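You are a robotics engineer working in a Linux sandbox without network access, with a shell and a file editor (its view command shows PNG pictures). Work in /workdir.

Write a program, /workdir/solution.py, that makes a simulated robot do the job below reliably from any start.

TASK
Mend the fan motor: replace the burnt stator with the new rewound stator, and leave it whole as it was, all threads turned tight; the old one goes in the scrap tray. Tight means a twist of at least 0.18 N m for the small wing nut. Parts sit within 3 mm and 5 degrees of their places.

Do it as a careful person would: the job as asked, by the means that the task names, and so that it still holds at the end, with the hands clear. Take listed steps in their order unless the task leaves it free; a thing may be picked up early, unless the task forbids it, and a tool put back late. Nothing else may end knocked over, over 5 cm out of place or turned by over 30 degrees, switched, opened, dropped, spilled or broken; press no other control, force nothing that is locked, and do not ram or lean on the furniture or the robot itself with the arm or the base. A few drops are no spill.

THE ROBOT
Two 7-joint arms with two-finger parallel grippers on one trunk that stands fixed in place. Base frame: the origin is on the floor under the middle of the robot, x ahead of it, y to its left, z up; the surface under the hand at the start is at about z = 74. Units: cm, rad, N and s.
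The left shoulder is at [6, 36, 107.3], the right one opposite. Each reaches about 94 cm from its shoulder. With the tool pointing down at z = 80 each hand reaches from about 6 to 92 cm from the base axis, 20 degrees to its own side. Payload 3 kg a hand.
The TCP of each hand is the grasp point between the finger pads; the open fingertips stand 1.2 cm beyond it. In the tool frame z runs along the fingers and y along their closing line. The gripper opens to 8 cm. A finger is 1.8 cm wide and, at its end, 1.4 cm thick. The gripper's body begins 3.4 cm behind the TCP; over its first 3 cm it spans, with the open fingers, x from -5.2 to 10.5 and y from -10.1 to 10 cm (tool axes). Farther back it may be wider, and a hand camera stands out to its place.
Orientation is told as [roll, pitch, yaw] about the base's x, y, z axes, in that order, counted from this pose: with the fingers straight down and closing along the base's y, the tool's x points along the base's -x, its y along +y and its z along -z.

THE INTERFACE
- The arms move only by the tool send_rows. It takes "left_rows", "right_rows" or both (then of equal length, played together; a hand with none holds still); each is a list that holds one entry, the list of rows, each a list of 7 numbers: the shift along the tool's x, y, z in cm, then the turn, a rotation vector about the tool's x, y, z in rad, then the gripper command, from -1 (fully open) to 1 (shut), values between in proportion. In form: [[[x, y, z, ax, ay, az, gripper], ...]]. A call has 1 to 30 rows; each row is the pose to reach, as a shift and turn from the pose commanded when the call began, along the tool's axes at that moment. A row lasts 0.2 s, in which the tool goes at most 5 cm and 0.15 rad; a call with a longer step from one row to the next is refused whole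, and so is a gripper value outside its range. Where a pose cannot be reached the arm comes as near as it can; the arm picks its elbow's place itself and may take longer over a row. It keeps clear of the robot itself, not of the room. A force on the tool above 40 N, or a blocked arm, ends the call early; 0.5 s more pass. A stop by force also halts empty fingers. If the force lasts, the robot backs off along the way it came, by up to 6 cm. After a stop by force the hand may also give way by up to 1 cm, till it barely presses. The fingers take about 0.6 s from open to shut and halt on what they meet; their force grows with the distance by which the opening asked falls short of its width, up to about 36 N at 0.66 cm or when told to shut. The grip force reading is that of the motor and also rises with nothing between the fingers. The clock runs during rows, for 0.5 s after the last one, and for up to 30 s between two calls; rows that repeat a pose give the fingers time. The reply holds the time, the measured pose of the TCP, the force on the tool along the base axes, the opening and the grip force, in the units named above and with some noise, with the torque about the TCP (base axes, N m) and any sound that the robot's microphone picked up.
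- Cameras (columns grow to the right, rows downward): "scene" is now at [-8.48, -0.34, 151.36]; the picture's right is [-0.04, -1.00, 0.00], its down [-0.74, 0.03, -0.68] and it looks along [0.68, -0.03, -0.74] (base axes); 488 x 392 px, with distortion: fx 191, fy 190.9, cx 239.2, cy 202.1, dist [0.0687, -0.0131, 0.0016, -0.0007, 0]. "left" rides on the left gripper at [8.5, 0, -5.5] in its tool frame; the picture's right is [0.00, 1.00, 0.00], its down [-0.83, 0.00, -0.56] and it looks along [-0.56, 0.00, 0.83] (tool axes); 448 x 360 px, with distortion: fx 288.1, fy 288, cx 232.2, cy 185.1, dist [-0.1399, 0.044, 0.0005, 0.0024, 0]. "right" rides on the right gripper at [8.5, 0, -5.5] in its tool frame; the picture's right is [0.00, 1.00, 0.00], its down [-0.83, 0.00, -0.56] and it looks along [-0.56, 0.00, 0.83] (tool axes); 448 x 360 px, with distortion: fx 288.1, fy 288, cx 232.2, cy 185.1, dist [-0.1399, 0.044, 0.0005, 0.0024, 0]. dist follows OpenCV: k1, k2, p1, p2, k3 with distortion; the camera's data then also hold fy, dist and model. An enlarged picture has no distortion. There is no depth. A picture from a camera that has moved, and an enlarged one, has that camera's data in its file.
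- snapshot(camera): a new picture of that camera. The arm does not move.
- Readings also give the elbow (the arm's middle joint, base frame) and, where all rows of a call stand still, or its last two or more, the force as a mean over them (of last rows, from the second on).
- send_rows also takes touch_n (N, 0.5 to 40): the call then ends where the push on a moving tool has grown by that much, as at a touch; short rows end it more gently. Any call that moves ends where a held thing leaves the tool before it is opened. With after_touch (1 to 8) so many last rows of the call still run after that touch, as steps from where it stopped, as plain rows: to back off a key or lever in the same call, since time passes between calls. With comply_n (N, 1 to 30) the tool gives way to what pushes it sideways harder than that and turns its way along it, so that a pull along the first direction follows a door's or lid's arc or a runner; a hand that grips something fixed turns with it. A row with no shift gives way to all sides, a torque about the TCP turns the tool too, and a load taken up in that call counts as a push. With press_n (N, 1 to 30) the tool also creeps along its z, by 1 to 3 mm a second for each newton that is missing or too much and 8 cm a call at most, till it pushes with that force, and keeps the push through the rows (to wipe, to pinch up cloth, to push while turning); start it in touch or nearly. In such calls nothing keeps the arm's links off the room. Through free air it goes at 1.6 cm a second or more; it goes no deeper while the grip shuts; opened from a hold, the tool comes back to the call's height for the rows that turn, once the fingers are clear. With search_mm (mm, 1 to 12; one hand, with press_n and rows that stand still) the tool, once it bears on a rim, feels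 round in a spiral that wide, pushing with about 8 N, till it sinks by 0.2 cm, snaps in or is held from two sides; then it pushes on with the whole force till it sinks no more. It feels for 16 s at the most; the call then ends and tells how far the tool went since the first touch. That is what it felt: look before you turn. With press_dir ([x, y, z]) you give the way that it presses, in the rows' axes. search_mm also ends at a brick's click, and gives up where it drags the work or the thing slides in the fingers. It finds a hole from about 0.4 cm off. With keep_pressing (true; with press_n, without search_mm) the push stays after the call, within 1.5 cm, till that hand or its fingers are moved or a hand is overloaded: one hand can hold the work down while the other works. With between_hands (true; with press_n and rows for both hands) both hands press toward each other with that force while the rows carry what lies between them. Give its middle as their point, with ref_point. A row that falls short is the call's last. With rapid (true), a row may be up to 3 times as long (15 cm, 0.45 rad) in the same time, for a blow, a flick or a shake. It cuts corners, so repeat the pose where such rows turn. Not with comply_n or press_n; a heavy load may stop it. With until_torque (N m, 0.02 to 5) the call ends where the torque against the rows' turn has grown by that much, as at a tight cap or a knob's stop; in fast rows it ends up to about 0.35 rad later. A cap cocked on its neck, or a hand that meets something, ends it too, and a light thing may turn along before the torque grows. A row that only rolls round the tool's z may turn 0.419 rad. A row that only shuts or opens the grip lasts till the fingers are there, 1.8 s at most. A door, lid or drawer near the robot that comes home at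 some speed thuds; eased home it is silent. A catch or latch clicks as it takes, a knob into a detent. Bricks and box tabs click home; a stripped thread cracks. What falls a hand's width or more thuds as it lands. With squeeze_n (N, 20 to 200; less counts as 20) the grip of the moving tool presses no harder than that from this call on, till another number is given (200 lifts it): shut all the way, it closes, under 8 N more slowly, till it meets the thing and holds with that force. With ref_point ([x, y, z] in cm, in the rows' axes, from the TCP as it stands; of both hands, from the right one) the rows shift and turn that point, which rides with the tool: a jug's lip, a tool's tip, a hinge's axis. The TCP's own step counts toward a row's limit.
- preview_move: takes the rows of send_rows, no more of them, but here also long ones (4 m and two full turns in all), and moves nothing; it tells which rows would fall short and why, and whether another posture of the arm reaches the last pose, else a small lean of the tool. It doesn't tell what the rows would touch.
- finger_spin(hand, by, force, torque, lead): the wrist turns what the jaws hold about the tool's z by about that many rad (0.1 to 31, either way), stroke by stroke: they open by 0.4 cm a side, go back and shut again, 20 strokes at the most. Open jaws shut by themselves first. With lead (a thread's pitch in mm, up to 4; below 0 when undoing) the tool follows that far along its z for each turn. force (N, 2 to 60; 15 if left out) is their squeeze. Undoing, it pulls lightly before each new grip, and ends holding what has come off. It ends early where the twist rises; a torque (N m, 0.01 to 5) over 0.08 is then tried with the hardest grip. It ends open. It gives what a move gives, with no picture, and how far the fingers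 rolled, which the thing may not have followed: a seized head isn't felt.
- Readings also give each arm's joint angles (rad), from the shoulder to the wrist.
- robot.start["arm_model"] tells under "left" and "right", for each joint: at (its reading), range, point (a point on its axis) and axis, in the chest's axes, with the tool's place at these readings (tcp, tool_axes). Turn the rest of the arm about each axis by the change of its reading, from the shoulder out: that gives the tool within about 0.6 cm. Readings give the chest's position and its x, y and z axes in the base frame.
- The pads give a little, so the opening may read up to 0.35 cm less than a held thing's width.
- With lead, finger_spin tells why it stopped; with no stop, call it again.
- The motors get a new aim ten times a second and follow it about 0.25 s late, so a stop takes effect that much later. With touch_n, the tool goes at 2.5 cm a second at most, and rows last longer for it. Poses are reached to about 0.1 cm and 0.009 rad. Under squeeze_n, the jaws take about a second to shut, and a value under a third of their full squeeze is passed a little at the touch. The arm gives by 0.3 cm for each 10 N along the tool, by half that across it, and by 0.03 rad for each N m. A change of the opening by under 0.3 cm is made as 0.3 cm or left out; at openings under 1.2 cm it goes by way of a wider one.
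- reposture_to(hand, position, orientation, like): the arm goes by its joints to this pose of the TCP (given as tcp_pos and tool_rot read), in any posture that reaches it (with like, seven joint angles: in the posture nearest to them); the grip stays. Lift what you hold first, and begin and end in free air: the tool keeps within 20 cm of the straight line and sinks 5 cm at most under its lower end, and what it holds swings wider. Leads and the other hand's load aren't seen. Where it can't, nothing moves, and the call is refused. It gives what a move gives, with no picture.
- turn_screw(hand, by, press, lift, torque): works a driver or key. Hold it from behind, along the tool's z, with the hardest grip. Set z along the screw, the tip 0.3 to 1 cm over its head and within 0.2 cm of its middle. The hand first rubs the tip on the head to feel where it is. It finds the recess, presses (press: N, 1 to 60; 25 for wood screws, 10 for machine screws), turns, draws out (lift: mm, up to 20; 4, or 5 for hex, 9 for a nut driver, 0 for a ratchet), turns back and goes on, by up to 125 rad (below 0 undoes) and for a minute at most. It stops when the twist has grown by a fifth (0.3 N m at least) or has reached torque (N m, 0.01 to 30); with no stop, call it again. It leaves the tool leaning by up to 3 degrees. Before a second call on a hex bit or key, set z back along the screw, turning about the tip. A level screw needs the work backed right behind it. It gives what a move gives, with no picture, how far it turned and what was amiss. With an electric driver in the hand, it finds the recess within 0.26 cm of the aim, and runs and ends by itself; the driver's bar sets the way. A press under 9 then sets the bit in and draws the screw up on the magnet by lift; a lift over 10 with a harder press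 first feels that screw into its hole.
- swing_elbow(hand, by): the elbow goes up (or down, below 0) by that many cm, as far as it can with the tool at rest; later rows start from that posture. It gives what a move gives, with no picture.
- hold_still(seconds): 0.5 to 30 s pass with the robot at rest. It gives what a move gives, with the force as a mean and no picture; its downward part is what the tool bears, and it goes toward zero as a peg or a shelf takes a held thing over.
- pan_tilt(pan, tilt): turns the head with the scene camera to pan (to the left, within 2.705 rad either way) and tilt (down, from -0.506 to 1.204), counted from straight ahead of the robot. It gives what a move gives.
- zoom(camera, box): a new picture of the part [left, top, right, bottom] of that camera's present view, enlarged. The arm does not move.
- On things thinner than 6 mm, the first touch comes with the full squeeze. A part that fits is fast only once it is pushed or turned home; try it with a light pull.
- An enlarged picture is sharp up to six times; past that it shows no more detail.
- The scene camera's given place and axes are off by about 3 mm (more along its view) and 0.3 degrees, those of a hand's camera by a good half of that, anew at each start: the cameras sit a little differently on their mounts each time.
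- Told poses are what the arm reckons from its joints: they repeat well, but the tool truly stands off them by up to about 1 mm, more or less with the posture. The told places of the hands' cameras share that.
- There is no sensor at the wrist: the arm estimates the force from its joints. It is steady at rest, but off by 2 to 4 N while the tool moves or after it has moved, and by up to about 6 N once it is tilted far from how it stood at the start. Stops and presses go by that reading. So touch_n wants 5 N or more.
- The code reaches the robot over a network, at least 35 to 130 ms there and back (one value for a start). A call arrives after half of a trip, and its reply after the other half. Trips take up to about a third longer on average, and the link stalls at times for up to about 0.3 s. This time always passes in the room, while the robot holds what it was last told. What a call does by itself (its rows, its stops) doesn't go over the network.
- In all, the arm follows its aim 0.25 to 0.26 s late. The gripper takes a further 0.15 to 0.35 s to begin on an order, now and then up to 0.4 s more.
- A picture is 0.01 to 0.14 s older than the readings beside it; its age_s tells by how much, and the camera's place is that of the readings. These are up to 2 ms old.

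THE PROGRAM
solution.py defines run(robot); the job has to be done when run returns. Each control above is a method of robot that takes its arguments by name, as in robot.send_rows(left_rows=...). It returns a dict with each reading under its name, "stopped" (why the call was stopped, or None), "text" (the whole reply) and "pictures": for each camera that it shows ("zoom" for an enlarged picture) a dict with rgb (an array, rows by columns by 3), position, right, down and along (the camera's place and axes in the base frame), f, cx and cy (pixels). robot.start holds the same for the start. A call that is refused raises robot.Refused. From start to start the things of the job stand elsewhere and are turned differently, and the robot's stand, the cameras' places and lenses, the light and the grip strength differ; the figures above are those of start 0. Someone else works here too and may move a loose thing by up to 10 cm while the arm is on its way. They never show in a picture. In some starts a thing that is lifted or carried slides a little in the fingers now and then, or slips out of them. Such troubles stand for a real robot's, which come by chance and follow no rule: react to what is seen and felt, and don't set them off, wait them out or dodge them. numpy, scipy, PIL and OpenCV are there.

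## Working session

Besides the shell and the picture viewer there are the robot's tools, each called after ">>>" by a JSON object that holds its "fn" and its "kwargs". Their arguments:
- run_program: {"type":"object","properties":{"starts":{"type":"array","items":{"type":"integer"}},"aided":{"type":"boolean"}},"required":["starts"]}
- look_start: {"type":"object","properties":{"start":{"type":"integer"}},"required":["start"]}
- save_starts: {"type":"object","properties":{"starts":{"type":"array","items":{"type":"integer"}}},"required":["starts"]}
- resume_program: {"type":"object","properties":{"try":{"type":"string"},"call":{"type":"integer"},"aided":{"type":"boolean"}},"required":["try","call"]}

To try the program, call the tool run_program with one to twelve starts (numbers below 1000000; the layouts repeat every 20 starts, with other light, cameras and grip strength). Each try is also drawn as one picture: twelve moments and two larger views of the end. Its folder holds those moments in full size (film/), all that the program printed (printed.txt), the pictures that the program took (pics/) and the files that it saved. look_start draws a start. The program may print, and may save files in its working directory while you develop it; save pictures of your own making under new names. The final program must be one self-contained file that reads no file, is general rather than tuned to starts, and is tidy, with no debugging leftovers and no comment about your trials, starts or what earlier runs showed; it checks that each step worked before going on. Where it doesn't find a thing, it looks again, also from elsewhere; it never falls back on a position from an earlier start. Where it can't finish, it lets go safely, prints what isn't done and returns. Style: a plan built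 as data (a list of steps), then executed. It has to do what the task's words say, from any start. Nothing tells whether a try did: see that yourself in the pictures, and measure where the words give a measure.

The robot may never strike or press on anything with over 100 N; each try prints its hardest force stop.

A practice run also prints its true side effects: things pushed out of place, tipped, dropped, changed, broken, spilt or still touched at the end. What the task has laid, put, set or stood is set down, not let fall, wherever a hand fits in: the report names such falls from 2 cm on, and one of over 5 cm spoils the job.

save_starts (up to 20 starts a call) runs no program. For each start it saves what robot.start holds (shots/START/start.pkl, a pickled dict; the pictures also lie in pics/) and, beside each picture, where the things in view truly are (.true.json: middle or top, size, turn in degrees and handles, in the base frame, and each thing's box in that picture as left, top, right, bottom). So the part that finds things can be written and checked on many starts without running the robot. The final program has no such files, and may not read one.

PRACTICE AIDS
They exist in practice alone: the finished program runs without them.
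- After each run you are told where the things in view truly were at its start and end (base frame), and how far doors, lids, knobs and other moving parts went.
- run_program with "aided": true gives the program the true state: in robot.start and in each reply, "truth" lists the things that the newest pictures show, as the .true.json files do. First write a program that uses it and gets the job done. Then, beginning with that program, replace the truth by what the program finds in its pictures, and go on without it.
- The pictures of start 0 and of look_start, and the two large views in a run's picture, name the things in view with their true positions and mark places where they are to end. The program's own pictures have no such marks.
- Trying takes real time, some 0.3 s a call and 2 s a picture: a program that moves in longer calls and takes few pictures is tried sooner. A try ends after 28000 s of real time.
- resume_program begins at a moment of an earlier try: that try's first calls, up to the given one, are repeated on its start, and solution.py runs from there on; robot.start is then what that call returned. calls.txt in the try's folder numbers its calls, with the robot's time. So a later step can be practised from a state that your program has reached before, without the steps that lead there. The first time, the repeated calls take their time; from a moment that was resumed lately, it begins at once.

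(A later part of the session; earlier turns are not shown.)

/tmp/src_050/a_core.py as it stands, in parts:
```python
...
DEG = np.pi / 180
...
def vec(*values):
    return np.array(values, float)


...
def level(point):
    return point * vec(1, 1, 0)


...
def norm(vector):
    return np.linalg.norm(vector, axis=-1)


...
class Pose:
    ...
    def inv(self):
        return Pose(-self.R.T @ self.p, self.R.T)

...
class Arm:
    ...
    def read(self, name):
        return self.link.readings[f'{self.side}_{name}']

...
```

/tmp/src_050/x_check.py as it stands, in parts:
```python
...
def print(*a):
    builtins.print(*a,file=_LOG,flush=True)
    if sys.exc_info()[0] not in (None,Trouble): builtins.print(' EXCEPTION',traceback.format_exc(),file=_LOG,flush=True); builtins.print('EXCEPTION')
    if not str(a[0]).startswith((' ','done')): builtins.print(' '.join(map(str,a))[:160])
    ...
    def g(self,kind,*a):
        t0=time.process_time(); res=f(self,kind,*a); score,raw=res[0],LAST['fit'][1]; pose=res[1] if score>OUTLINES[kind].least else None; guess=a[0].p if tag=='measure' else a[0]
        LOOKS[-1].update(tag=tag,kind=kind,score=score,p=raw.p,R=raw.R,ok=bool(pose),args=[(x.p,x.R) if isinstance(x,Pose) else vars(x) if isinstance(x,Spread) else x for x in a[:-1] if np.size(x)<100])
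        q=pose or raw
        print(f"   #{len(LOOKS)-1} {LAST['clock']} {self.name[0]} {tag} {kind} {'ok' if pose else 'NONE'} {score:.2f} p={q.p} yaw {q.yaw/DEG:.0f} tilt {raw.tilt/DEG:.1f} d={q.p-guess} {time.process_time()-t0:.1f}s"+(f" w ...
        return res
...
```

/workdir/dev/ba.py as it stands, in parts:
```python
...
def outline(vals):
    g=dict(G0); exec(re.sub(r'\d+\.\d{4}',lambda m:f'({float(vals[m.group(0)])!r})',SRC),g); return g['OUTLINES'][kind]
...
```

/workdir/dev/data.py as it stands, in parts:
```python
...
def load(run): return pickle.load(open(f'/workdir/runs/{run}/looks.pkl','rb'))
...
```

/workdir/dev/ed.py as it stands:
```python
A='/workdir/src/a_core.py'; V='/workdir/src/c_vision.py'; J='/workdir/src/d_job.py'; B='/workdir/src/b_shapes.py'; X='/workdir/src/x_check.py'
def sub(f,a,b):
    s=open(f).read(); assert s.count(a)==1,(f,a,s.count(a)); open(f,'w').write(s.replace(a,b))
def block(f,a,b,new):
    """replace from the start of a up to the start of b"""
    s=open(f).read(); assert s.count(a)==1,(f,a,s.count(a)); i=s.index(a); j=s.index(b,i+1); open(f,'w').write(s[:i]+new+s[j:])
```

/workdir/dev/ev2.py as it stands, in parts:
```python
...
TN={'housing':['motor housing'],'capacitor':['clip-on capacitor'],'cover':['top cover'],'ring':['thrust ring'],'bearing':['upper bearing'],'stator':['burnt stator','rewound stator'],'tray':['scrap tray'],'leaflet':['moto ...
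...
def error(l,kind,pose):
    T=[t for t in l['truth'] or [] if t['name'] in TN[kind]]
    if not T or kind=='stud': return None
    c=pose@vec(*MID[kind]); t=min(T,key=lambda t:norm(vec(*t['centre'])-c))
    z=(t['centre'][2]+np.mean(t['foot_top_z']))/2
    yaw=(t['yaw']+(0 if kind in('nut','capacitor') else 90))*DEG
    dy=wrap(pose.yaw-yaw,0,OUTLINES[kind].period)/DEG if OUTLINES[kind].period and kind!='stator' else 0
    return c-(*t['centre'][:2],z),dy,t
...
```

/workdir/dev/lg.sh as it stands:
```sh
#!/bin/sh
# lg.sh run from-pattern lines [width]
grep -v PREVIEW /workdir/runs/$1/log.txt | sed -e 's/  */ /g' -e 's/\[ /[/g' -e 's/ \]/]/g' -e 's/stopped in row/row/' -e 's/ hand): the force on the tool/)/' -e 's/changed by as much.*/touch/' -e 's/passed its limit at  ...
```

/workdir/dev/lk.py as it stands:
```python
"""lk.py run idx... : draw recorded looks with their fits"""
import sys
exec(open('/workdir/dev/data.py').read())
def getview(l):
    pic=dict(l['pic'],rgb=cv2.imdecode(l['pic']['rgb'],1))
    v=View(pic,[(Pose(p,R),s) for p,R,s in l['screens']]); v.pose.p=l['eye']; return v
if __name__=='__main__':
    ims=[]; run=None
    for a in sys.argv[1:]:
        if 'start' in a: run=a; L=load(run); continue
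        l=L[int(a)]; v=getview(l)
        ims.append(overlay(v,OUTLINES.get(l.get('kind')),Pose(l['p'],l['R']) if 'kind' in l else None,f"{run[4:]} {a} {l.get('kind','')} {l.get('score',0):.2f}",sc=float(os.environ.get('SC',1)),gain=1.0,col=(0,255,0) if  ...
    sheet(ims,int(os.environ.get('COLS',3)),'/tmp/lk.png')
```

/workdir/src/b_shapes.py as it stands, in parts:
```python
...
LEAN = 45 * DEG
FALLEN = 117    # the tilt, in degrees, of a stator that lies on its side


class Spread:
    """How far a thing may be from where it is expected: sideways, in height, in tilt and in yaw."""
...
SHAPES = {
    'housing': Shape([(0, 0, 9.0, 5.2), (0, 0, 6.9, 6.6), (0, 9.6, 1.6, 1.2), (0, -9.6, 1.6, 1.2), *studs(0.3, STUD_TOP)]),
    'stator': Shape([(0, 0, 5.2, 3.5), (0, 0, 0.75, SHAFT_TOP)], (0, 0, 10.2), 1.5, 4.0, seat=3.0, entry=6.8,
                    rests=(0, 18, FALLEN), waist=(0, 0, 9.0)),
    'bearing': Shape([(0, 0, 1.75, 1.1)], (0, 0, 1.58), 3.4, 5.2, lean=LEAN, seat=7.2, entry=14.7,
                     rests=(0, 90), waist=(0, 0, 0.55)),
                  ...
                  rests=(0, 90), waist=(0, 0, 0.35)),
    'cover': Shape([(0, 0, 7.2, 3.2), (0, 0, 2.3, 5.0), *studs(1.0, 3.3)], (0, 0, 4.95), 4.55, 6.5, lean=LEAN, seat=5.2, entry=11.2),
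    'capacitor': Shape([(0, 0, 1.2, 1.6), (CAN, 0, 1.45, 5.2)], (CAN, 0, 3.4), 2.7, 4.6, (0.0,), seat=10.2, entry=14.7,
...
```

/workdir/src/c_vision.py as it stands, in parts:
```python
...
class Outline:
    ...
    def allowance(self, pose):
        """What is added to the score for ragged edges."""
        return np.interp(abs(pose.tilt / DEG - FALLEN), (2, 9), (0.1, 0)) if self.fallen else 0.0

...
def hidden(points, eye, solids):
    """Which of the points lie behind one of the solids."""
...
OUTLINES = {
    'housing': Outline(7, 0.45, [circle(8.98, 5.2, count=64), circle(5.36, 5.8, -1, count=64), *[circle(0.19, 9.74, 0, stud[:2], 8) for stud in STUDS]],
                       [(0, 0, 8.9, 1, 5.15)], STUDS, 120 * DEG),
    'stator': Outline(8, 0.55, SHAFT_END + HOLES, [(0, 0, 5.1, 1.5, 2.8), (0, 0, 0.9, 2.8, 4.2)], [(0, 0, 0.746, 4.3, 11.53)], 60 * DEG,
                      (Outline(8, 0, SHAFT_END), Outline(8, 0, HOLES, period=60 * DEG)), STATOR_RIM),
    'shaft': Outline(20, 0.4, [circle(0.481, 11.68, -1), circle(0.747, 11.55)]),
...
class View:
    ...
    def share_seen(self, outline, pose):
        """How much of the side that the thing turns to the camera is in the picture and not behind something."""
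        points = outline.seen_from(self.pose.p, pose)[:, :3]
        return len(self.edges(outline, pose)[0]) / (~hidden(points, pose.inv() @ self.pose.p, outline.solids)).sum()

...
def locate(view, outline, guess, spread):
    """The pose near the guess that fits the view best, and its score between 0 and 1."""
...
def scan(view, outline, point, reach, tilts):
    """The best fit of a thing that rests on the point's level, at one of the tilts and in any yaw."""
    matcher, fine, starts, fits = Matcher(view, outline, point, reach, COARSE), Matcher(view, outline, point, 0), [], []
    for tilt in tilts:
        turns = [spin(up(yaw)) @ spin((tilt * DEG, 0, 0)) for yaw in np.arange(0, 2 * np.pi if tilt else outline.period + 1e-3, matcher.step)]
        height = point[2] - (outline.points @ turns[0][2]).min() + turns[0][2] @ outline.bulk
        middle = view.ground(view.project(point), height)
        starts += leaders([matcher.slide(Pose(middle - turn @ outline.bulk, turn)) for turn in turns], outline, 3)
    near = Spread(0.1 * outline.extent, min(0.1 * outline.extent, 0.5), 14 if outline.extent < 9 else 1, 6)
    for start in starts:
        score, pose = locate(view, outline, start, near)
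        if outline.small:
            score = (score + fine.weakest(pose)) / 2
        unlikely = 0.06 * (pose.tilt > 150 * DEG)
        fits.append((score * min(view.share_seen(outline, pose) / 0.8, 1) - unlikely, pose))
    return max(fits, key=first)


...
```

```bash
cd /workdir && dev/lg.sh 051_start63 'INJECTED cover' 400 150 | grep -v "HOME\|NONE 0.[0-2]" | head -34; echo; dev/lg.sh 051_start67 'INJECTED cover' 400 150 | grep -v "HOME\|NONE 0.[0-2]" | head -12; echo;  dev/lg.sh 051_start64 'done: 12' 400 150 | grep -v "HOME\|NONE 0.[0-2]" | head -40; echo; dev/lg.sh 051_start65 'INJECTED cover' 400 150 | grep -v "HOME\|NONE 0.[0-2]" | head -12
```

```text
 INJECTED cover row 3 of 23 [5.63 10.19 20.82]
take off cover: the cover slipped in the fingers
 #73 331.7 l spot cover NONE 0.34 p=[62.67 1.8 74.31] yaw 1 tilt 8.3 d=[-0.53 -4. 0.32] w=7.99 ERR [-0.33 -0.34 -3.29] yaw -7.5 tt 41 BAD
 #74 331.7 l spot cover NONE 0.36 p=[62.69 1.93 74.26] yaw 2 tilt 9.7 d=[-6.52 1.73 0.26] w=7.99 ERR [-0.32 -0.31 -3.35] yaw -7.4 tt 41 BAD
 #77 331.7 l spot cover NONE 0.36 p=[62.67 1.88 74.25] yaw 1 tilt 8.8 d=[-0.13 -4.72 0.25] w=7.99 ERR [-0.33 -0.32 -3.36] yaw -7.6 tt 41 BAD
 #78 331.7 l spot cover NONE 0.41 p=[62.5 1.04 79.19] yaw 119 tilt 17.8 d=[-0.3 -0.76 -0.01] w=7.99 ERR [-1.9 0.48 1.09] yaw -9.8 tt 41 BAD
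 #79 331.7 l spot cover NONE 0.36 p=[62.69 1.93 74.33] yaw 121 tilt 9.5 d=[-4.91 0.13 0.33] w=7.99 ERR [-1.73 0.48 -3.39] yaw -8.2 tt 41 BAD
 #80 331.7 l spot cover NONE 0.36 p=[62.67 1.95 74.27] yaw 1 tilt 9.2 d=[4.67 -4.65 0.27] w=7.99 ERR [-0.31 -0.3 -3.35] yaw -7.7 tt 41 BAD
 #82 331.7 l spot cover NONE 0.40 p=[63.17 2.69 79.33] yaw 6 tilt 10.7 d=[5.17 0.89 0.13] w=7.99 ERR [0.54 1.25 1.55] yaw -3.1 tt 41 BAD
 #84 331.7 l spot cover NONE 0.36 p=[63.68 3.33 80.66] yaw 6 tilt 10.4 d=[0.88 6.33 0.07] w=7.99 ERR [0.55 1.54 3.08] yaw -2.9 tt 41 BAD
 #86 331.7 l spot cover NONE 0.31 p=[62.75 0.13 74.02] yaw 7 tilt 12.8 d=[-4.85 3.13 0.03] w=7.99 ERR [0.61 -1.75 -3.94] yaw -1.8 tt 41 BAD
 #87 331.7 l spot cover NONE 0.35 p=[63.41 3.25 80.53] yaw 6 tilt 6.4 d=[5.41 6.25 -0.07] w=7.99 ERR [0.6 1.59 2.85] yaw -3.1 tt 41 BAD
 #112 387.6 s cover NONE 0.32 p=[54.75 -6.42 79.77] yaw -2 tilt 11.4 d=[-3.79 -1.45 -2.42] 1.2s ERR [-8.09 -7.97 2.09] yaw -10.7 tt 41 BAD
 #115 387.6 s spot cover NONE 0.37 p=[55.41 -6.53 79.04] yaw -1 tilt 13.2 d=[-7.39 -8.33 -0.15] 1.7s ERR [-7.55 -8.03 1.38] yaw -9.6 tt 41 BAD
 #121 387.6 s spot cover NONE 0.31 p=[55.03 -4.04 80.79] yaw 117 tilt 3.7 d=[-7.77 -1.04 0.19] 1.7s ERR [-8.97 -5.38 3.14] yaw -11.7 tt 41 BAD
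 #124 387.6 s spot cover NONE 0.35 p=[51.85 -5.79 80.46] yaw 4 tilt 15.1 d=[-6.15 -2.79 -0.14] 1.3s ERR [-10.3 -7.4 2.46] yaw -5.1 tt 41 BAD
 #126 387.6 s spot cover NONE 0.34 p=[57.45 21.88 76.51] yaw 102 tilt 11.2 d=[-5.35 5.68 -0.09] 1.6s ERR [-5.93 20.49 -1.11] yaw -27.5 tt 41 BAD
 #128 387.6 s spot cover NONE 0.33 p=[59.72 22.5 74.07] yaw 103 tilt 9.4 d=[-7.88 6.3 0.08] 1.5s ERR [-3.75 21.15 -3.54] yaw -26.5 tt 41 BAD
 #129 387.6 s spot cover NONE 0.33 p=[57.48 22.04 76.48] yaw 103 tilt 12.3 d=[-0.52 5.84 -0.12] 1.5s ERR [-5.91 20.58 -1.12] yaw -26.3 tt 41 BAD
 #130 387.6 s spot cover NONE 0.32 p=[52.99 -6.38 80.56] yaw 117 tilt 13.4 d=[-9.81 1.42 -0.03] 1.8s ERR [-10.87 -7.02 2.64] yaw -12.1 tt 41 BAD
 #133 387.6 s spot cover NONE 0.34 p=[84.34 -4.97 73.62] yaw 23 tilt 8.6 d=[7.14 -6.77 -0.38] 1.4s ERR [21.92 -6.45 -4.25] yaw 13.6 tt 41 BAD
 #135 387.6 s spot cover NONE 0.31 p=[51.96 -5.98 80.63] yaw 11 tilt 15.3 d=[-6.04 1.82 0.03] 1.5s ERR [-10.26 -7.39 2.64] yaw 1.7 tt 41 BAD
 #137 387.6 s spot cover NONE 0.31 p=[84.5 -4.96 73.55] yaw 72 tilt 8.6 d=[7.3 -1.96 -0.45] 1.3s ERR [21.48 -5.88 -4.29] yaw -56.7 tt 41 BAD
 #138 387.6 s spot cover NONE 0.30 p=[60.01 22.53 73.77] yaw 105 tilt 8.8 d=[6.81 6.33 -0.23] 1.4s ERR [-3.52 21.18 -3.84] yaw -23.7 tt 41 BAD
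 #142 387.6 s spot cover NONE 0.34 p=[57.25 21.92 76.68] yaw 104 tilt 12.3 d=[-10.35 0.92 0.09] 1.7s ERR [-6.15 20.47 -0.92] yaw -24.7 tt 41 BAD
 #144 445.0 l spot cover NONE 0.38 p=[62.99 -0.73 74.18] yaw 3 tilt 17.1 d=[-7.41 1.46 0.18] w=7.99 ERR [0.39 -1.97 -3.67] yaw -5.9 tt 41 BAD
 #146 445.0 l spot cover NONE 0.35 p=[62.89 -0.17 74.14] yaw 122 tilt 10.4 d=[0.09 -6.77 0.14] w=7.99 ERR [-1.19 -0.94 -3.74] yaw -7.2 tt 41 BAD
 #147 445.0 l spot cover NONE 0.38 p=[60.81 2.93 79.31] yaw 118 tilt 17.8 d=[-1.99 1.13 0.11] w=7.99 ERR [-2.64 2.21 1.45] yaw -10.6 tt 41 BAD
 #148 445.0 l spot cover NONE 0.38 p=[62.92 -0.42 74.19] yaw 3 tilt 13.5 d=[-4.68 -2.22 0.2] w=7.99 ERR [0.3 -1.8 -3.61] yaw -6.2 tt 41 BAD
 #149 445.0 l spot cover NONE 0.38 p=[62.9 -0.49 74.23] yaw 121 tilt 14.6 d=[4.9 -7.09 0.23] w=7.99 ERR [-1.13 -1.11 -3.73] yaw -7.5 tt 41 BAD
 #151 445.0 l spot cover NONE 0.39 p=[60.82 2.88 79.37] yaw 118 tilt 18.5 d=[2.82 1.08 0.17] w=7.99 ERR [-2.62 2.19 1.49] yaw -10.7 tt 41 BAD
 #154 445.0 l spot cover NONE 0.39 p=[62.96 -0.67 74.24] yaw 3 tilt 16.7 d=[-4.64 2.33 0.25] w=7.99 ERR [0.37 -1.92 -3.61] yaw -6.0 tt 41 BAD
 #205 539.6 l spot cover ok 0.47 p=[62.51 2.18 74.4] yaw 1 tilt 9.6 d=[-0.29 -4.42 0.4] w=7.99 ERR [-0.3 -0.2 -3.28] yaw -8.4 tt 41 BAD
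 #206 539.6 l spot cover ok 0.54 p=[62.67 2.07 78.6] yaw 6 tilt 7.9 d=[-0.13 0.27 -0.6] w=7.99 ERR [0.08 0.5 0.83] yaw -2.6 tt 41 BAD

 INJECTED cover row 3 of 25 [-2.83 -11.16 21.77]
take off cover: the cover slipped in the fingers
 #74 353.4 r spot cover NONE 0.36 p=[55.73 2.78 74.04] yaw 99 tilt 17.7 d=[3.73 3.78 -0.01] w=8.01 ERR [0.03 2.06 -4.27] yaw 17.4 tt 40 BAD
 #78 353.4 r spot cover NONE 0.33 p=[56.31 0.88 79.28] yaw 103 tilt 4.8 d=[-6.49 3.88 0.03] w=8.01 ERR [1.11 0.19 1.09] yaw 20.6 tt 40 BAD
 #79 353.4 r spot cover NONE 0.30 p=[54.52 0.48 73.99] yaw 84 tilt 9.8 d=[-3.48 3.48 -0.06] w=8.01 ERR [-0.55 0.1 -4.31] yaw 1.8 tt 40 BAD
 #86 353.4 r spot cover NONE 0.30 p=[53.65 0.11 80.63] yaw 83 tilt 3.3 d=[-4.35 -1.69 -0.02] w=8.01 ERR [-1.17 -0.41 2.41] yaw 0.9 tt 40 BAD
 #89 353.4 r spot cover NONE 0.30 p=[55.67 2.68 73.98] yaw 103 tilt 11.4 d=[2.47 0.88 -0.07] w=8.01 ERR [0.23 2.29 -4.39] yaw 21.5 tt 40 BAD
 #93 353.4 r spot cover NONE 0.31 p=[56.6 0.49 80.63] yaw 104 tilt 9.9 d=[-6.2 -6.11 -0.02] w=8.01 ERR [1.22 0.1 2.28] yaw 22.3 tt 40 BAD
 #94 353.4 r spot cover NONE 0.31 p=[53.53 0.08 80.68] yaw 83 tilt 0.6 d=[-4.47 -6.52 0.03] w=8.01 ERR [-1.16 -0.52 2.49] yaw 1.1 tt 40 BAD
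 #104 401.3 s spot cover NONE 0.32 p=[57.25 -0.03 74.14] yaw 42 tilt 9.8 d=[4.45 1.37 0.09] 1.3s ERR [2.78 -0.66 -4.06] yaw -39.8 tt 40 BAD
 #110 401.3 s spot cover NONE 0.35 p=[56.78 -0.41 74.53] yaw 70 tilt 13.9 d=[-6.02 7.39 0.48] 1.4s ERR [1.97 -0.57 -3.86] yaw -12.5 tt 40 BAD
 #111 401.3 s spot cover NONE 0.41 p=[54.75 0.22 79.21] yaw 86 tilt 16.4 d=[-8.05 3.22 -0.04] 1.6s ERR [-0.71 -0.42 0.95] yaw 4.2 tt 40 BAD

done: 12 take off cover t=399.7 calls=281
 choose thrust ring left yaw 90 -> [-0.33 26.49 74.06] yaw 120 1.2s
 #78 409.6 l ring ok 0.76 p=[63.56 4.91 82.31] yaw 0 tilt 0.2 d=[0.03 0.01 -0.05] w=4.79 ERR [0.06 -0.09 -0.02] yaw 0.0 tt 0
 #79 419.4 l ring ok 0.78 p=[63.52 4.93 89.54] yaw 0 tilt 1.1 d=[-0.02 0.02 -0.02] w=2.9 ERR [0.02 -0.07 0.01] yaw 0.0 tt 0
 choose thrust ring left yaw 90 -> [-0.33 26.49 74.06] yaw 120 0.2s
 425.4 l [] p=[63.56 31.46 78.16] yaw=120.3 F=[-1.9 -0.8 7.8] w=2.9 row 1 (left) LIMIT 43 N
take off thrust ring: the left arm stopped: row 1 (left) LIMIT 43 N
 choose thrust ring left yaw 90 -> [-0.33 26.49 74.06] yaw 120 0.2s
 429.0 l [] p=[63.35 31.32 78.19] yaw=120.0 F=[0.1 0.6 0.9] w=2.87 row 3 (left) LIMIT 40 N
take off thrust ring: the left arm stopped: row 3 (left) LIMIT 40 N
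 choose thrust ring left yaw 90 -> [-0.33 26.49 74.06] yaw 120 0.2s
 #80 432.7 l ring ok 0.84 p=[63.31 31.29 76.49] yaw 30 tilt 2.4 d=[0.02 -0. -0.01] w=2.87 ERR [0.01 -0.01 -0.06] yaw 0.0 tt 1
 433.8 l [] p=[63.57 31.18 77.99] yaw=119.7 F=[-0.1 -0.5 4.6] w=2.87 row 3 (left) LIMIT 49 N
take off thrust ring: the left arm stopped: row 3 (left) LIMIT 49 N
 choose thrust ring left yaw 120 -> [-0.33 29.29 74.06] yaw 120 0.2s
 437.3 l [] p=[63.37 32.61 79.16] yaw=119.8 F=[-1. -0.2 -0.1] w=2.87 row 3 (left) LIMIT 40 N
take off thrust ring: the left arm stopped: row 3 (left) LIMIT 40 N
 choose thrust ring left yaw 120 -> [-0.33 29.29 74.06] yaw 120 0.2s
 #81 440.8 l ring ok 0.83 p=[63.33 34. 76.44] yaw 30 tilt 3.5 d=[0.02 0. 0.] w=2.9 ERR [0.03 -0. -0.03] yaw 0.0 tt 3
 442.0 l [] p=[63.56 34. 77.68] yaw=120.3 F=[-0.2 0.3 -0.2] w=2.87 row 3 (left) LIMIT 53 N
take off thrust ring: the left arm stopped: row 3 (left) LIMIT 53 N
 choose thrust ring left yaw 120 -> [-0.33 29.29 74.06] yaw 120 0.2s
 #82 445.4 l ring ok 0.84 p=[63.22 34.3 75.84] yaw 30 tilt 3.8 d=[0.01 -0. -0.] w=2.87 ERR [0.02 -0. -0.03] yaw 0.0 tt 3
 447.6 l touch_n=6 p=[63.41 34.29 77.26] yaw=120.0 F=[-2.2 1.7 4.5] w=2.87 row 3 (left) touch
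 448.2 l touch_n=9 p=[63.4 34.34 77.27] yaw=120.0 F=[-2. 0.8 2.7] w=2.87 row 1 (left) LIMIT 40 N
take off thrust ring: the left arm stopped: row 1 (left) LIMIT 40 N
 choose thrust ring left yaw 120 -> [-0.33 29.29 74.06] yaw 120 0.2s
 451.7 l [] p=[63.23 34.03 77.45] yaw=120.3 F=[-1. 0.1 0.1] w=2.87 row 2 (left) LIMIT 53 N
take off thrust ring: the left arm stopped: row 2 (left) LIMIT 53 N
 choose thrust ring left yaw 120 -> [-0.33 29.29 74.06] yaw 120 0.2s
 #83 455.1 l ring ok 0.84 p=[63.29 34.16 75.83] yaw 31 tilt 4.1 d=[0. 0. 0.] w=2.87 ERR [0.09 -0.04 -0.02] yaw 0.0 tt 4
 457.2 l touch_n=6 p=[63.38 34.22 77.22] yaw=120.4 F=[0. 0.6 0.9] w=2.87 row 3 (left) touch
 458.4 l touch_n=9 p=[63.34 34.23 77.2] yaw=120.3 F=[0.3 0.7 1.6] w=2.87 row 3 (left) touch
 459.6 l touch_n=12 p=[63.33 34.22 77.24] yaw=120.4 F=[0.1 0.3 1.2] w=2.87 row 4 (left) touch
 #84 462.0 l ring ok 0.66 p=[63.9 34.1 75.44] yaw 31 tilt 1.3 d=[0.72 -0.15 -0.2] w=4.79 ERR [0.3 -0.1 1.47] yaw 0.0 tt 0 BAD
done: 13 take off thrust ring t=464.0 calls=342
 #85 468.4 l housing ok 0.79 p=[63.56 4.92 74.1] yaw 0 tilt 0.1 d=[0.03 0.02 0.03] w=7.99 ERR [0.06 -0.08 0.1] yaw 0.1 tt 0
 #86 469.9 l bearing ok 0.85 p=[63.54 4.95 81.34] yaw 0 tilt 0.2 d=[-0.02 0.03 0.08] w=5.18 ERR [0.04 -0.05 0.12] yaw 0.0 tt 0
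 #87 483.2 l bearing ok 0.80 p=[63.51 4.75 81.63] yaw 0 tilt 0.1 d=[-0.03 -0.15 -0.19] w=3.33 ERR [0.01 -0.05 0.] yaw 0.0 tt 3
 SLIDE Fp=[-1.2 2.6 -4.5] zp=82.92 hold=1.29 w=3.33

 INJECTED cover row 11 of 22 [-0.6 26.67 19.9]
take off cover: the cover slipped in the fingers
 #76 362.9 l spot cover NONE 0.34 p=[59.58 17.97 74.15] yaw -1 tilt 5.8 d=[2.38 -3.83 0.19] w=7.98 ERR [1.53 0.15 -5.] yaw 0.5 tt 49 BAD
 #77 362.9 l spot cover NONE 0.32 p=[59.23 17.97 73.99] yaw -1 tilt 4.9 d=[1.23 5.37 0.04] w=7.98 ERR [1.45 0.15 -5.25] yaw 0.1 tt 49 BAD
 #80 362.9 l spot cover NONE 0.36 p=[60.11 18.36 76.63] yaw -1 tilt 19.4 d=[2.11 -2.64 0.07] w=7.98 ERR [1.37 0.22 -2.41] yaw -0.0 tt 49 BAD
 #82 362.9 l spot cover NONE 0.32 p=[56.97 17.37 79.65] yaw 109 tilt 12.8 d=[-5.83 -3.63 0.14] w=7.98 ERR [-2.29 0.76 0.18] yaw -10.3 tt 49 BAD
 #83 362.9 l spot cover NONE 0.31 p=[57.78 17.18 76.61] yaw 104 tilt 14.8 d=[-0.22 0.98 0.05] w=7.98 ERR [-1.65 0.53 -2.88] yaw -14.6 tt 49 BAD
 #86 362.9 l spot cover NONE 0.35 p=[59.26 17.97 73.95] yaw -1 tilt 5.0 d=[6.06 1.77 -0.01] w=7.98 ERR [1.46 0.17 -5.28] yaw 0.2 tt 49 BAD
 #97 362.9 l spot cover NONE 0.33 p=[57.82 17.17 76.68] yaw 105 tilt 15.9 d=[-4.98 5.77 0.12] w=7.98 ERR [-1.67 0.53 -2.83] yaw -14.4 tt 49 BAD
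 #101 362.9 l spot cover NONE 0.31 p=[59.93 18.5 76.65] yaw 118 tilt 14.0 d=[-7.67 7.1 0.1] w=7.98 ERR [0.15 1.04 -2.62] yaw -0.9 tt 49 BAD
 #110 424.5 s spot cover ok 0.48 p=[60.65 18.34 73.99] yaw 117 tilt 4.9 d=[0.25 -7.06 0.03] 1.2s ERR [1.24 1.1 -5.23] yaw -2.4 tt 49 BAD
 #111 424.5 s spot cover ok 0.47 p=[60.73 18.35 73.97] yaw 117 tilt 5.4 d=[3.53 1.75 0.01] 1.3s ERR [1.29 1.12 -5.26] yaw -2.5 tt 49 BAD
```

```bash
cd /workdir && dev/lg.sh 051_start64 'done: 3' 14 190; python - <<'EOF'
import pickle,numpy as np
np.set_printoptions(precision=1,suppress=True)
L=pickle.load(open('/workdir/runs/051_start64/looks.pkl','rb')); last={}
for k,l in enumerate(L[:120]):
    for t in l['truth'] or []:
        if t['name'] in('clip-on capacitor','rewound stator','stator rest block'):
            c=np.array(t['centre'])
            if t['name'] not in last or np.linalg.norm(c-last[t['name']])>0.5: print(k,l['clock'],t['name'],c,t['yaw'],t['tilt']); last[t['name']]=c
S=pickle.load(open('/workdir/runs/051_start64/states.pkl','rb'))[13]
print({n:v[1] for n,v in S['things'].items() if not v[3]})
EOF
python dev/lk.py 051_start64 80 83 84 051_start63 78 206 051_start67 78 111 051_start65 80 110
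```

```text
done: 3 survey bench t=51.4 calls=51
 table 74.06223215165086 {'leaflet': (82, -5, 2), 'tray': (68, -27, 0), 'rewound stator': (79, 34, 7), 'block': (79, 34, 0), 'lump 0': (80, 61, 0), 'lump 1': (85, 63, 0), 'lump 2': (76, 57, 
 choose capacitor left yaw -120 -> [-8.79 20.87 74.06] yaw -90 0.1s
 #38 57.4 l capacitor ok 0.82 p=[63.5 4.93 84.26] yaw -120 tilt 0.5 d=[-0.04 0.01 -0.26] w=4.59 ERR [0.05 -0.07 0.09] yaw 0.4 tt 2
done: 4 note turn capacitor t=57.4 calls=54
 choose capacitor left yaw -120 -> [-8.79 20.87 74.06] yaw -90 0.1s
 #39 58.6 l capacitor ok 0.83 p=[63.5 4.91 84.26] yaw -120 tilt 0.6 d=[0. -0.01 -0.01] w=4.59 ERR [0.05 -0.08 0.08] yaw 0.4 tt 2
 #40 70.1 l capacitor ok 0.71 p=[63.56 4.94 89.58] yaw -121 tilt 2.2 d=[0.06 0.02 -0.] w=2.67 ERR [0.08 -0.04 0.11] yaw -0.6 tt 2
 choose capacitor left yaw -120 -> [-8.79 20.87 74.06] yaw -90 0.1s
 #41 76.0 l capacitor ok 0.73 p=[54.76 25.79 75.55] yaw -90 tilt 2.1 d=[-0.04 -0.01 -0.] w=2.67 ERR [0.06 -0.03 0.07] yaw 1.0 tt 2
 79.2 l touch_n=6 p=[54.78 22.79 77.64] yaw=-90.4 F=[-0.9 0.9 0.3] w=2.67 row 7 (left) touch
 #42 81.7 l capacitor ok 0.86 p=[54.83 25.78 74.02] yaw -91 tilt 1.3 d=[-0.03 -0.05 -0.11] w=4.59 ERR [0.01 -0.14 0.04] yaw 0.4 tt 0
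done: 5 take off capacitor t=81.7 calls=77
 #43 84.0 l cover ok 0.73 p=[63.55 4.9 79.26] yaw 0 tilt 0.2 d=[-0.04 -0.03 -0.] w=4.59 ERR [-0.01 -0.09 0.06] yaw 0.1 tt 0
0 None rewound stator [78.7 34.1 81.7] -83.0 0
0 None clip-on capacitor [62.6  3.5 86.8] -120.0 2
14 20.5 stator rest block [78.7 34.1 75.3] -83.0 0
40 70.1 clip-on capacitor [62.6  3.5 92.1] -120.0 2
41 76.0 clip-on capacitor [54.7 24.1 78.1] -91.0 2
42 81.7 clip-on capacitor [54.8 24.2 76.6] -91.0 0
63 273.9 clip-on capacitor [61.2 29.7 76.6] -103.0 0
80 432.7 clip-on capacitor [60.1 34.5 76.6] -110.0 1
81 440.8 clip-on capacitor [58.5 35.6 76.5] -126.0 0
82 445.4 clip-on capacitor [57.7 35.8 76.5] -133.0 0
{'leaflet': array([81.6, -5.2, 74. ]), 'cover': array([ 51.9, -41.3,  74. ]), 'capacitor': array([54.8, 25.8, 74. ]), 'first nut': array([54.9, 37. , 74. ]), 'second nut': array([68.8, 23.1, 74. ]), 'third nut': array([ 54.8, -13.4,  74. ]), 'tray': array([ 68.5, -27. ,  74. ]), 'rewound stator': array([78.8, 34.2, 75.9]), 'block': array([78.8, 34.2, 74.1]), 'lump 0': array([79.6, 61. , 74.1]), 'lump 1': array([85.2, 62.6, 74.1]), 'lump 2': array([76. , 56.6, 74.1]), 'lump 3': array([90. , 64.2, 74.1]), 'lump 4': array([ 76.4, -56.6,  74.1]), 'lump 5': array([75.2, 64.6, 74.1]), 'lump 6': array([ 80.4, -57. ,  74.1]), 'lump 7': array([ 84. , -57.8,  74.1]), 'lump 8': array([80. , 55. , 74.1]), 'lump 9': array([84.4, 57.8, 74.1]), 'lump 10': array([ 71.6, -58.2,  74.1]), 'lump 11': array([78.4, 66.6, 74.1]), 'lump 12': array([82. , 66.2, 74.1])}
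```

View /tmp/lk.png

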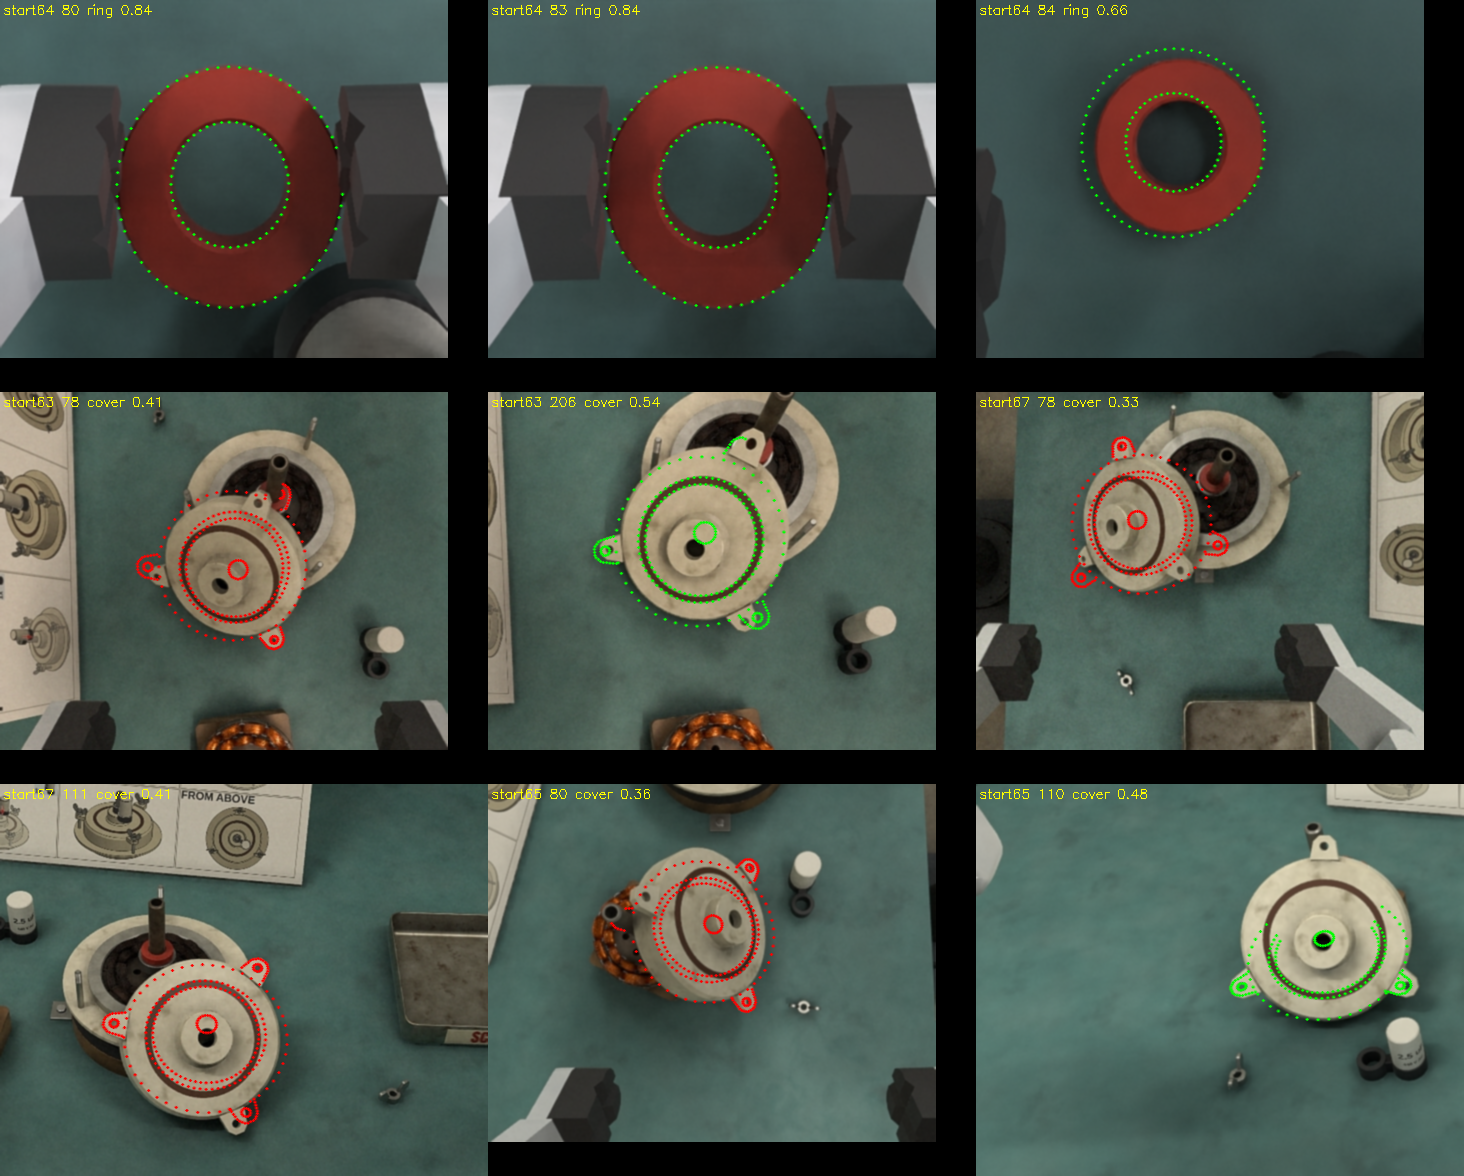

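```bash
cd /workdir && python - <<'EOF'
exec(open('dev/ed.py').read())
# vision
sub(B,"FALLEN = 117    # the tilt, in degrees, of a stator that lies on its side\n","FALLEN = (90, 117)    # the tilts, in degrees, of a stator on its rim and on its side\n")
sub(B,"rests=(0, 18, FALLEN)","rests=(0, 18, 44, *FALLEN)")
sub(B,"lean=LEAN, seat=5.2, entry=11.2),","lean=LEAN, seat=5.2, entry=11.2,\n                   rests=(0, 22, 44)),")
sub(V,"np.interp(abs(pose.tilt / DEG - FALLEN), (2, 9), (0.1, 0))","np.interp(abs(pose.tilt / DEG - vec(*FALLEN)).min(), (2, 9), (0.1, 0))")
sub(V,"/ (~hidden(points, pose.inv() @ self.pose.p, outline.solids)).sum()","/ max((~hidden(points, pose.inv() @ self.pose.p, outline.solids)).sum(), 1)")
sub(V,"""    near = Spread(0.1 * outline.extent, min(0.1 * outline.extent, 0.5), 14 if outline.extent < 9 else 1, 6)
    for start in starts:
        score, pose = locate(view, outline, start, near)
""","""    for start in starts:
        yaw = 60 if not outline.small and 0.1 < start.tilt < 1 else 6
        near = Spread(0.1 * outline.extent, min(0.1 * outline.extent, 0.5), 14 if outline.extent < 9 else 1, yaw)
        score, pose = locate(view, outline, start, near)
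""")
EOF
cat > /tmp/p8.py <<'EOF'
exec(open('/workdir/dev/ev2.py').read().split("\nif __name__")[0])
import random
random.seed(1); kind=sys.argv[1]; O=OUTLINES[kind]; good=[]; bad=[]; T=[]; miss=[]
for run in sys.argv[2:]:
    L=load(run); K=[k for k,l in enumerate(L) if l['tag']=='spot' and l['kind']==kind and l['truth'] and k>40]
    near=[k for k in K if any(t['name'] in TN[kind][:1] and 30<t['tilt']<100 and norm(level(vec(*t['centre'])-L[k]['args'][0]))<6 and L[k]['args'][0][2]<75 for t in L[k]['truth'])]
    for k in sorted(set(random.sample(K,min(len(K),8))+random.sample(near,min(len(near),10)))):
        l=L[k]; t0=time.process_time(); s,p=scan(getview(l),O,*l['args'][:2],SHAPES[kind].rests); e=error(l,kind,p); T.append(time.process_time()-t0)
        ok=e is not None and norm(e[0][:2])<2 and abs(e[2]['tilt']-p.tilt/DEG)<8
        (good if ok else bad).append((round(float(s),2),run[4:],k,l['cam'][0],round(p.tilt/DEG),e and e[2]['tilt'],round(float(norm(e[0])),1) if e else 0))
        if k in near and not ok: miss.append(bad[-1])
print('good',sorted((g[0],g[5]) for g in good)); print('bad',len(bad),sorted(bad,reverse=True)[:8]); print('miss',len(miss),miss[:12],'time',np.mean(T))
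EOF
(python /tmp/p8.py cover 051_start6{3,5,7} > /tmp/o1 & python /tmp/p8.py stator 051_start6{0,1,2,6} 041_start64 > /tmp/o2; wait; cat /tmp/o1 /tmp/o2)
```

```text
Still running in the background as job /tmp/bash_jobs.1000/12a13fcf69cb (pid 18366).
```

```bash
cd /workdir; cat /tmp/o1 /tmp/o2 2>/dev/null | tail -40; ls /tmp/bash_jobs.1000/12a13fcf69cb; ps aux | grep p8 | head; wc -l src/*.py
```

```text
good [(0.35, 41), (0.55, 49), (0.68, 40), (0.74, 41), (0.84, 41), (0.85, 41), (0.89, 40), (0.89, 40), (0.89, 40), (0.89, 40), (0.89, 49), (0.89, 49), (0.89, 49), (0.9, 41), (0.9, 41), (0.9, 41), (0.9, 41), (0.9, 41), (0.91, 40), (0.91, 40), (0.91, 40), (0.91, 40), (0.91, 49), (0.92, 49)]
bad 22 [(0.91, 'start67', 117, 's', 40, 40, 2.1), (0.91, 'start67', 104, 's', 40, 40, 2.1), (0.91, 'start65', 120, 's', 48, 49, 2.1), (0.67, 'start65', 119, 's', 41, 49, 5.1), (0.67, 'start63', 514, 's', 41, 41, 9.5), (0.67, 'start63', 382, 's', 41, 41, 9.5), (0.67, 'start63', 116, 's', 41, 41, 9.5), (0.66, 'start67', 121, 's', 40, 40, 17.2)]
miss 6 [(0.67, 'start63', 116, 's', 41, 41, 9.5), (0.67, 'start63', 382, 's', 41, 41, 9.5), (0.67, 'start63', 514, 's', 41, 41, 9.5), (0.5, 'start65', 123, 's', 9, 49, 5.5), (0.91, 'start67', 104, 's', 40, 40, 2.1), (0.91, 'start67', 117, 's', 40, 40, 2.1)] time 11.590781250391306
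pid
stderr
stdout
waiter
agent    18400  0.0  0.0   4320  2624 ?        S    01:25   0:00 grep p8
   284 src/a_core.py
   105 src/b_shapes.py
   460 src/c_vision.py
  1013 src/d_job.py
   162 src/x_check.py
   151 src/x_truth.py
  2175 total
```

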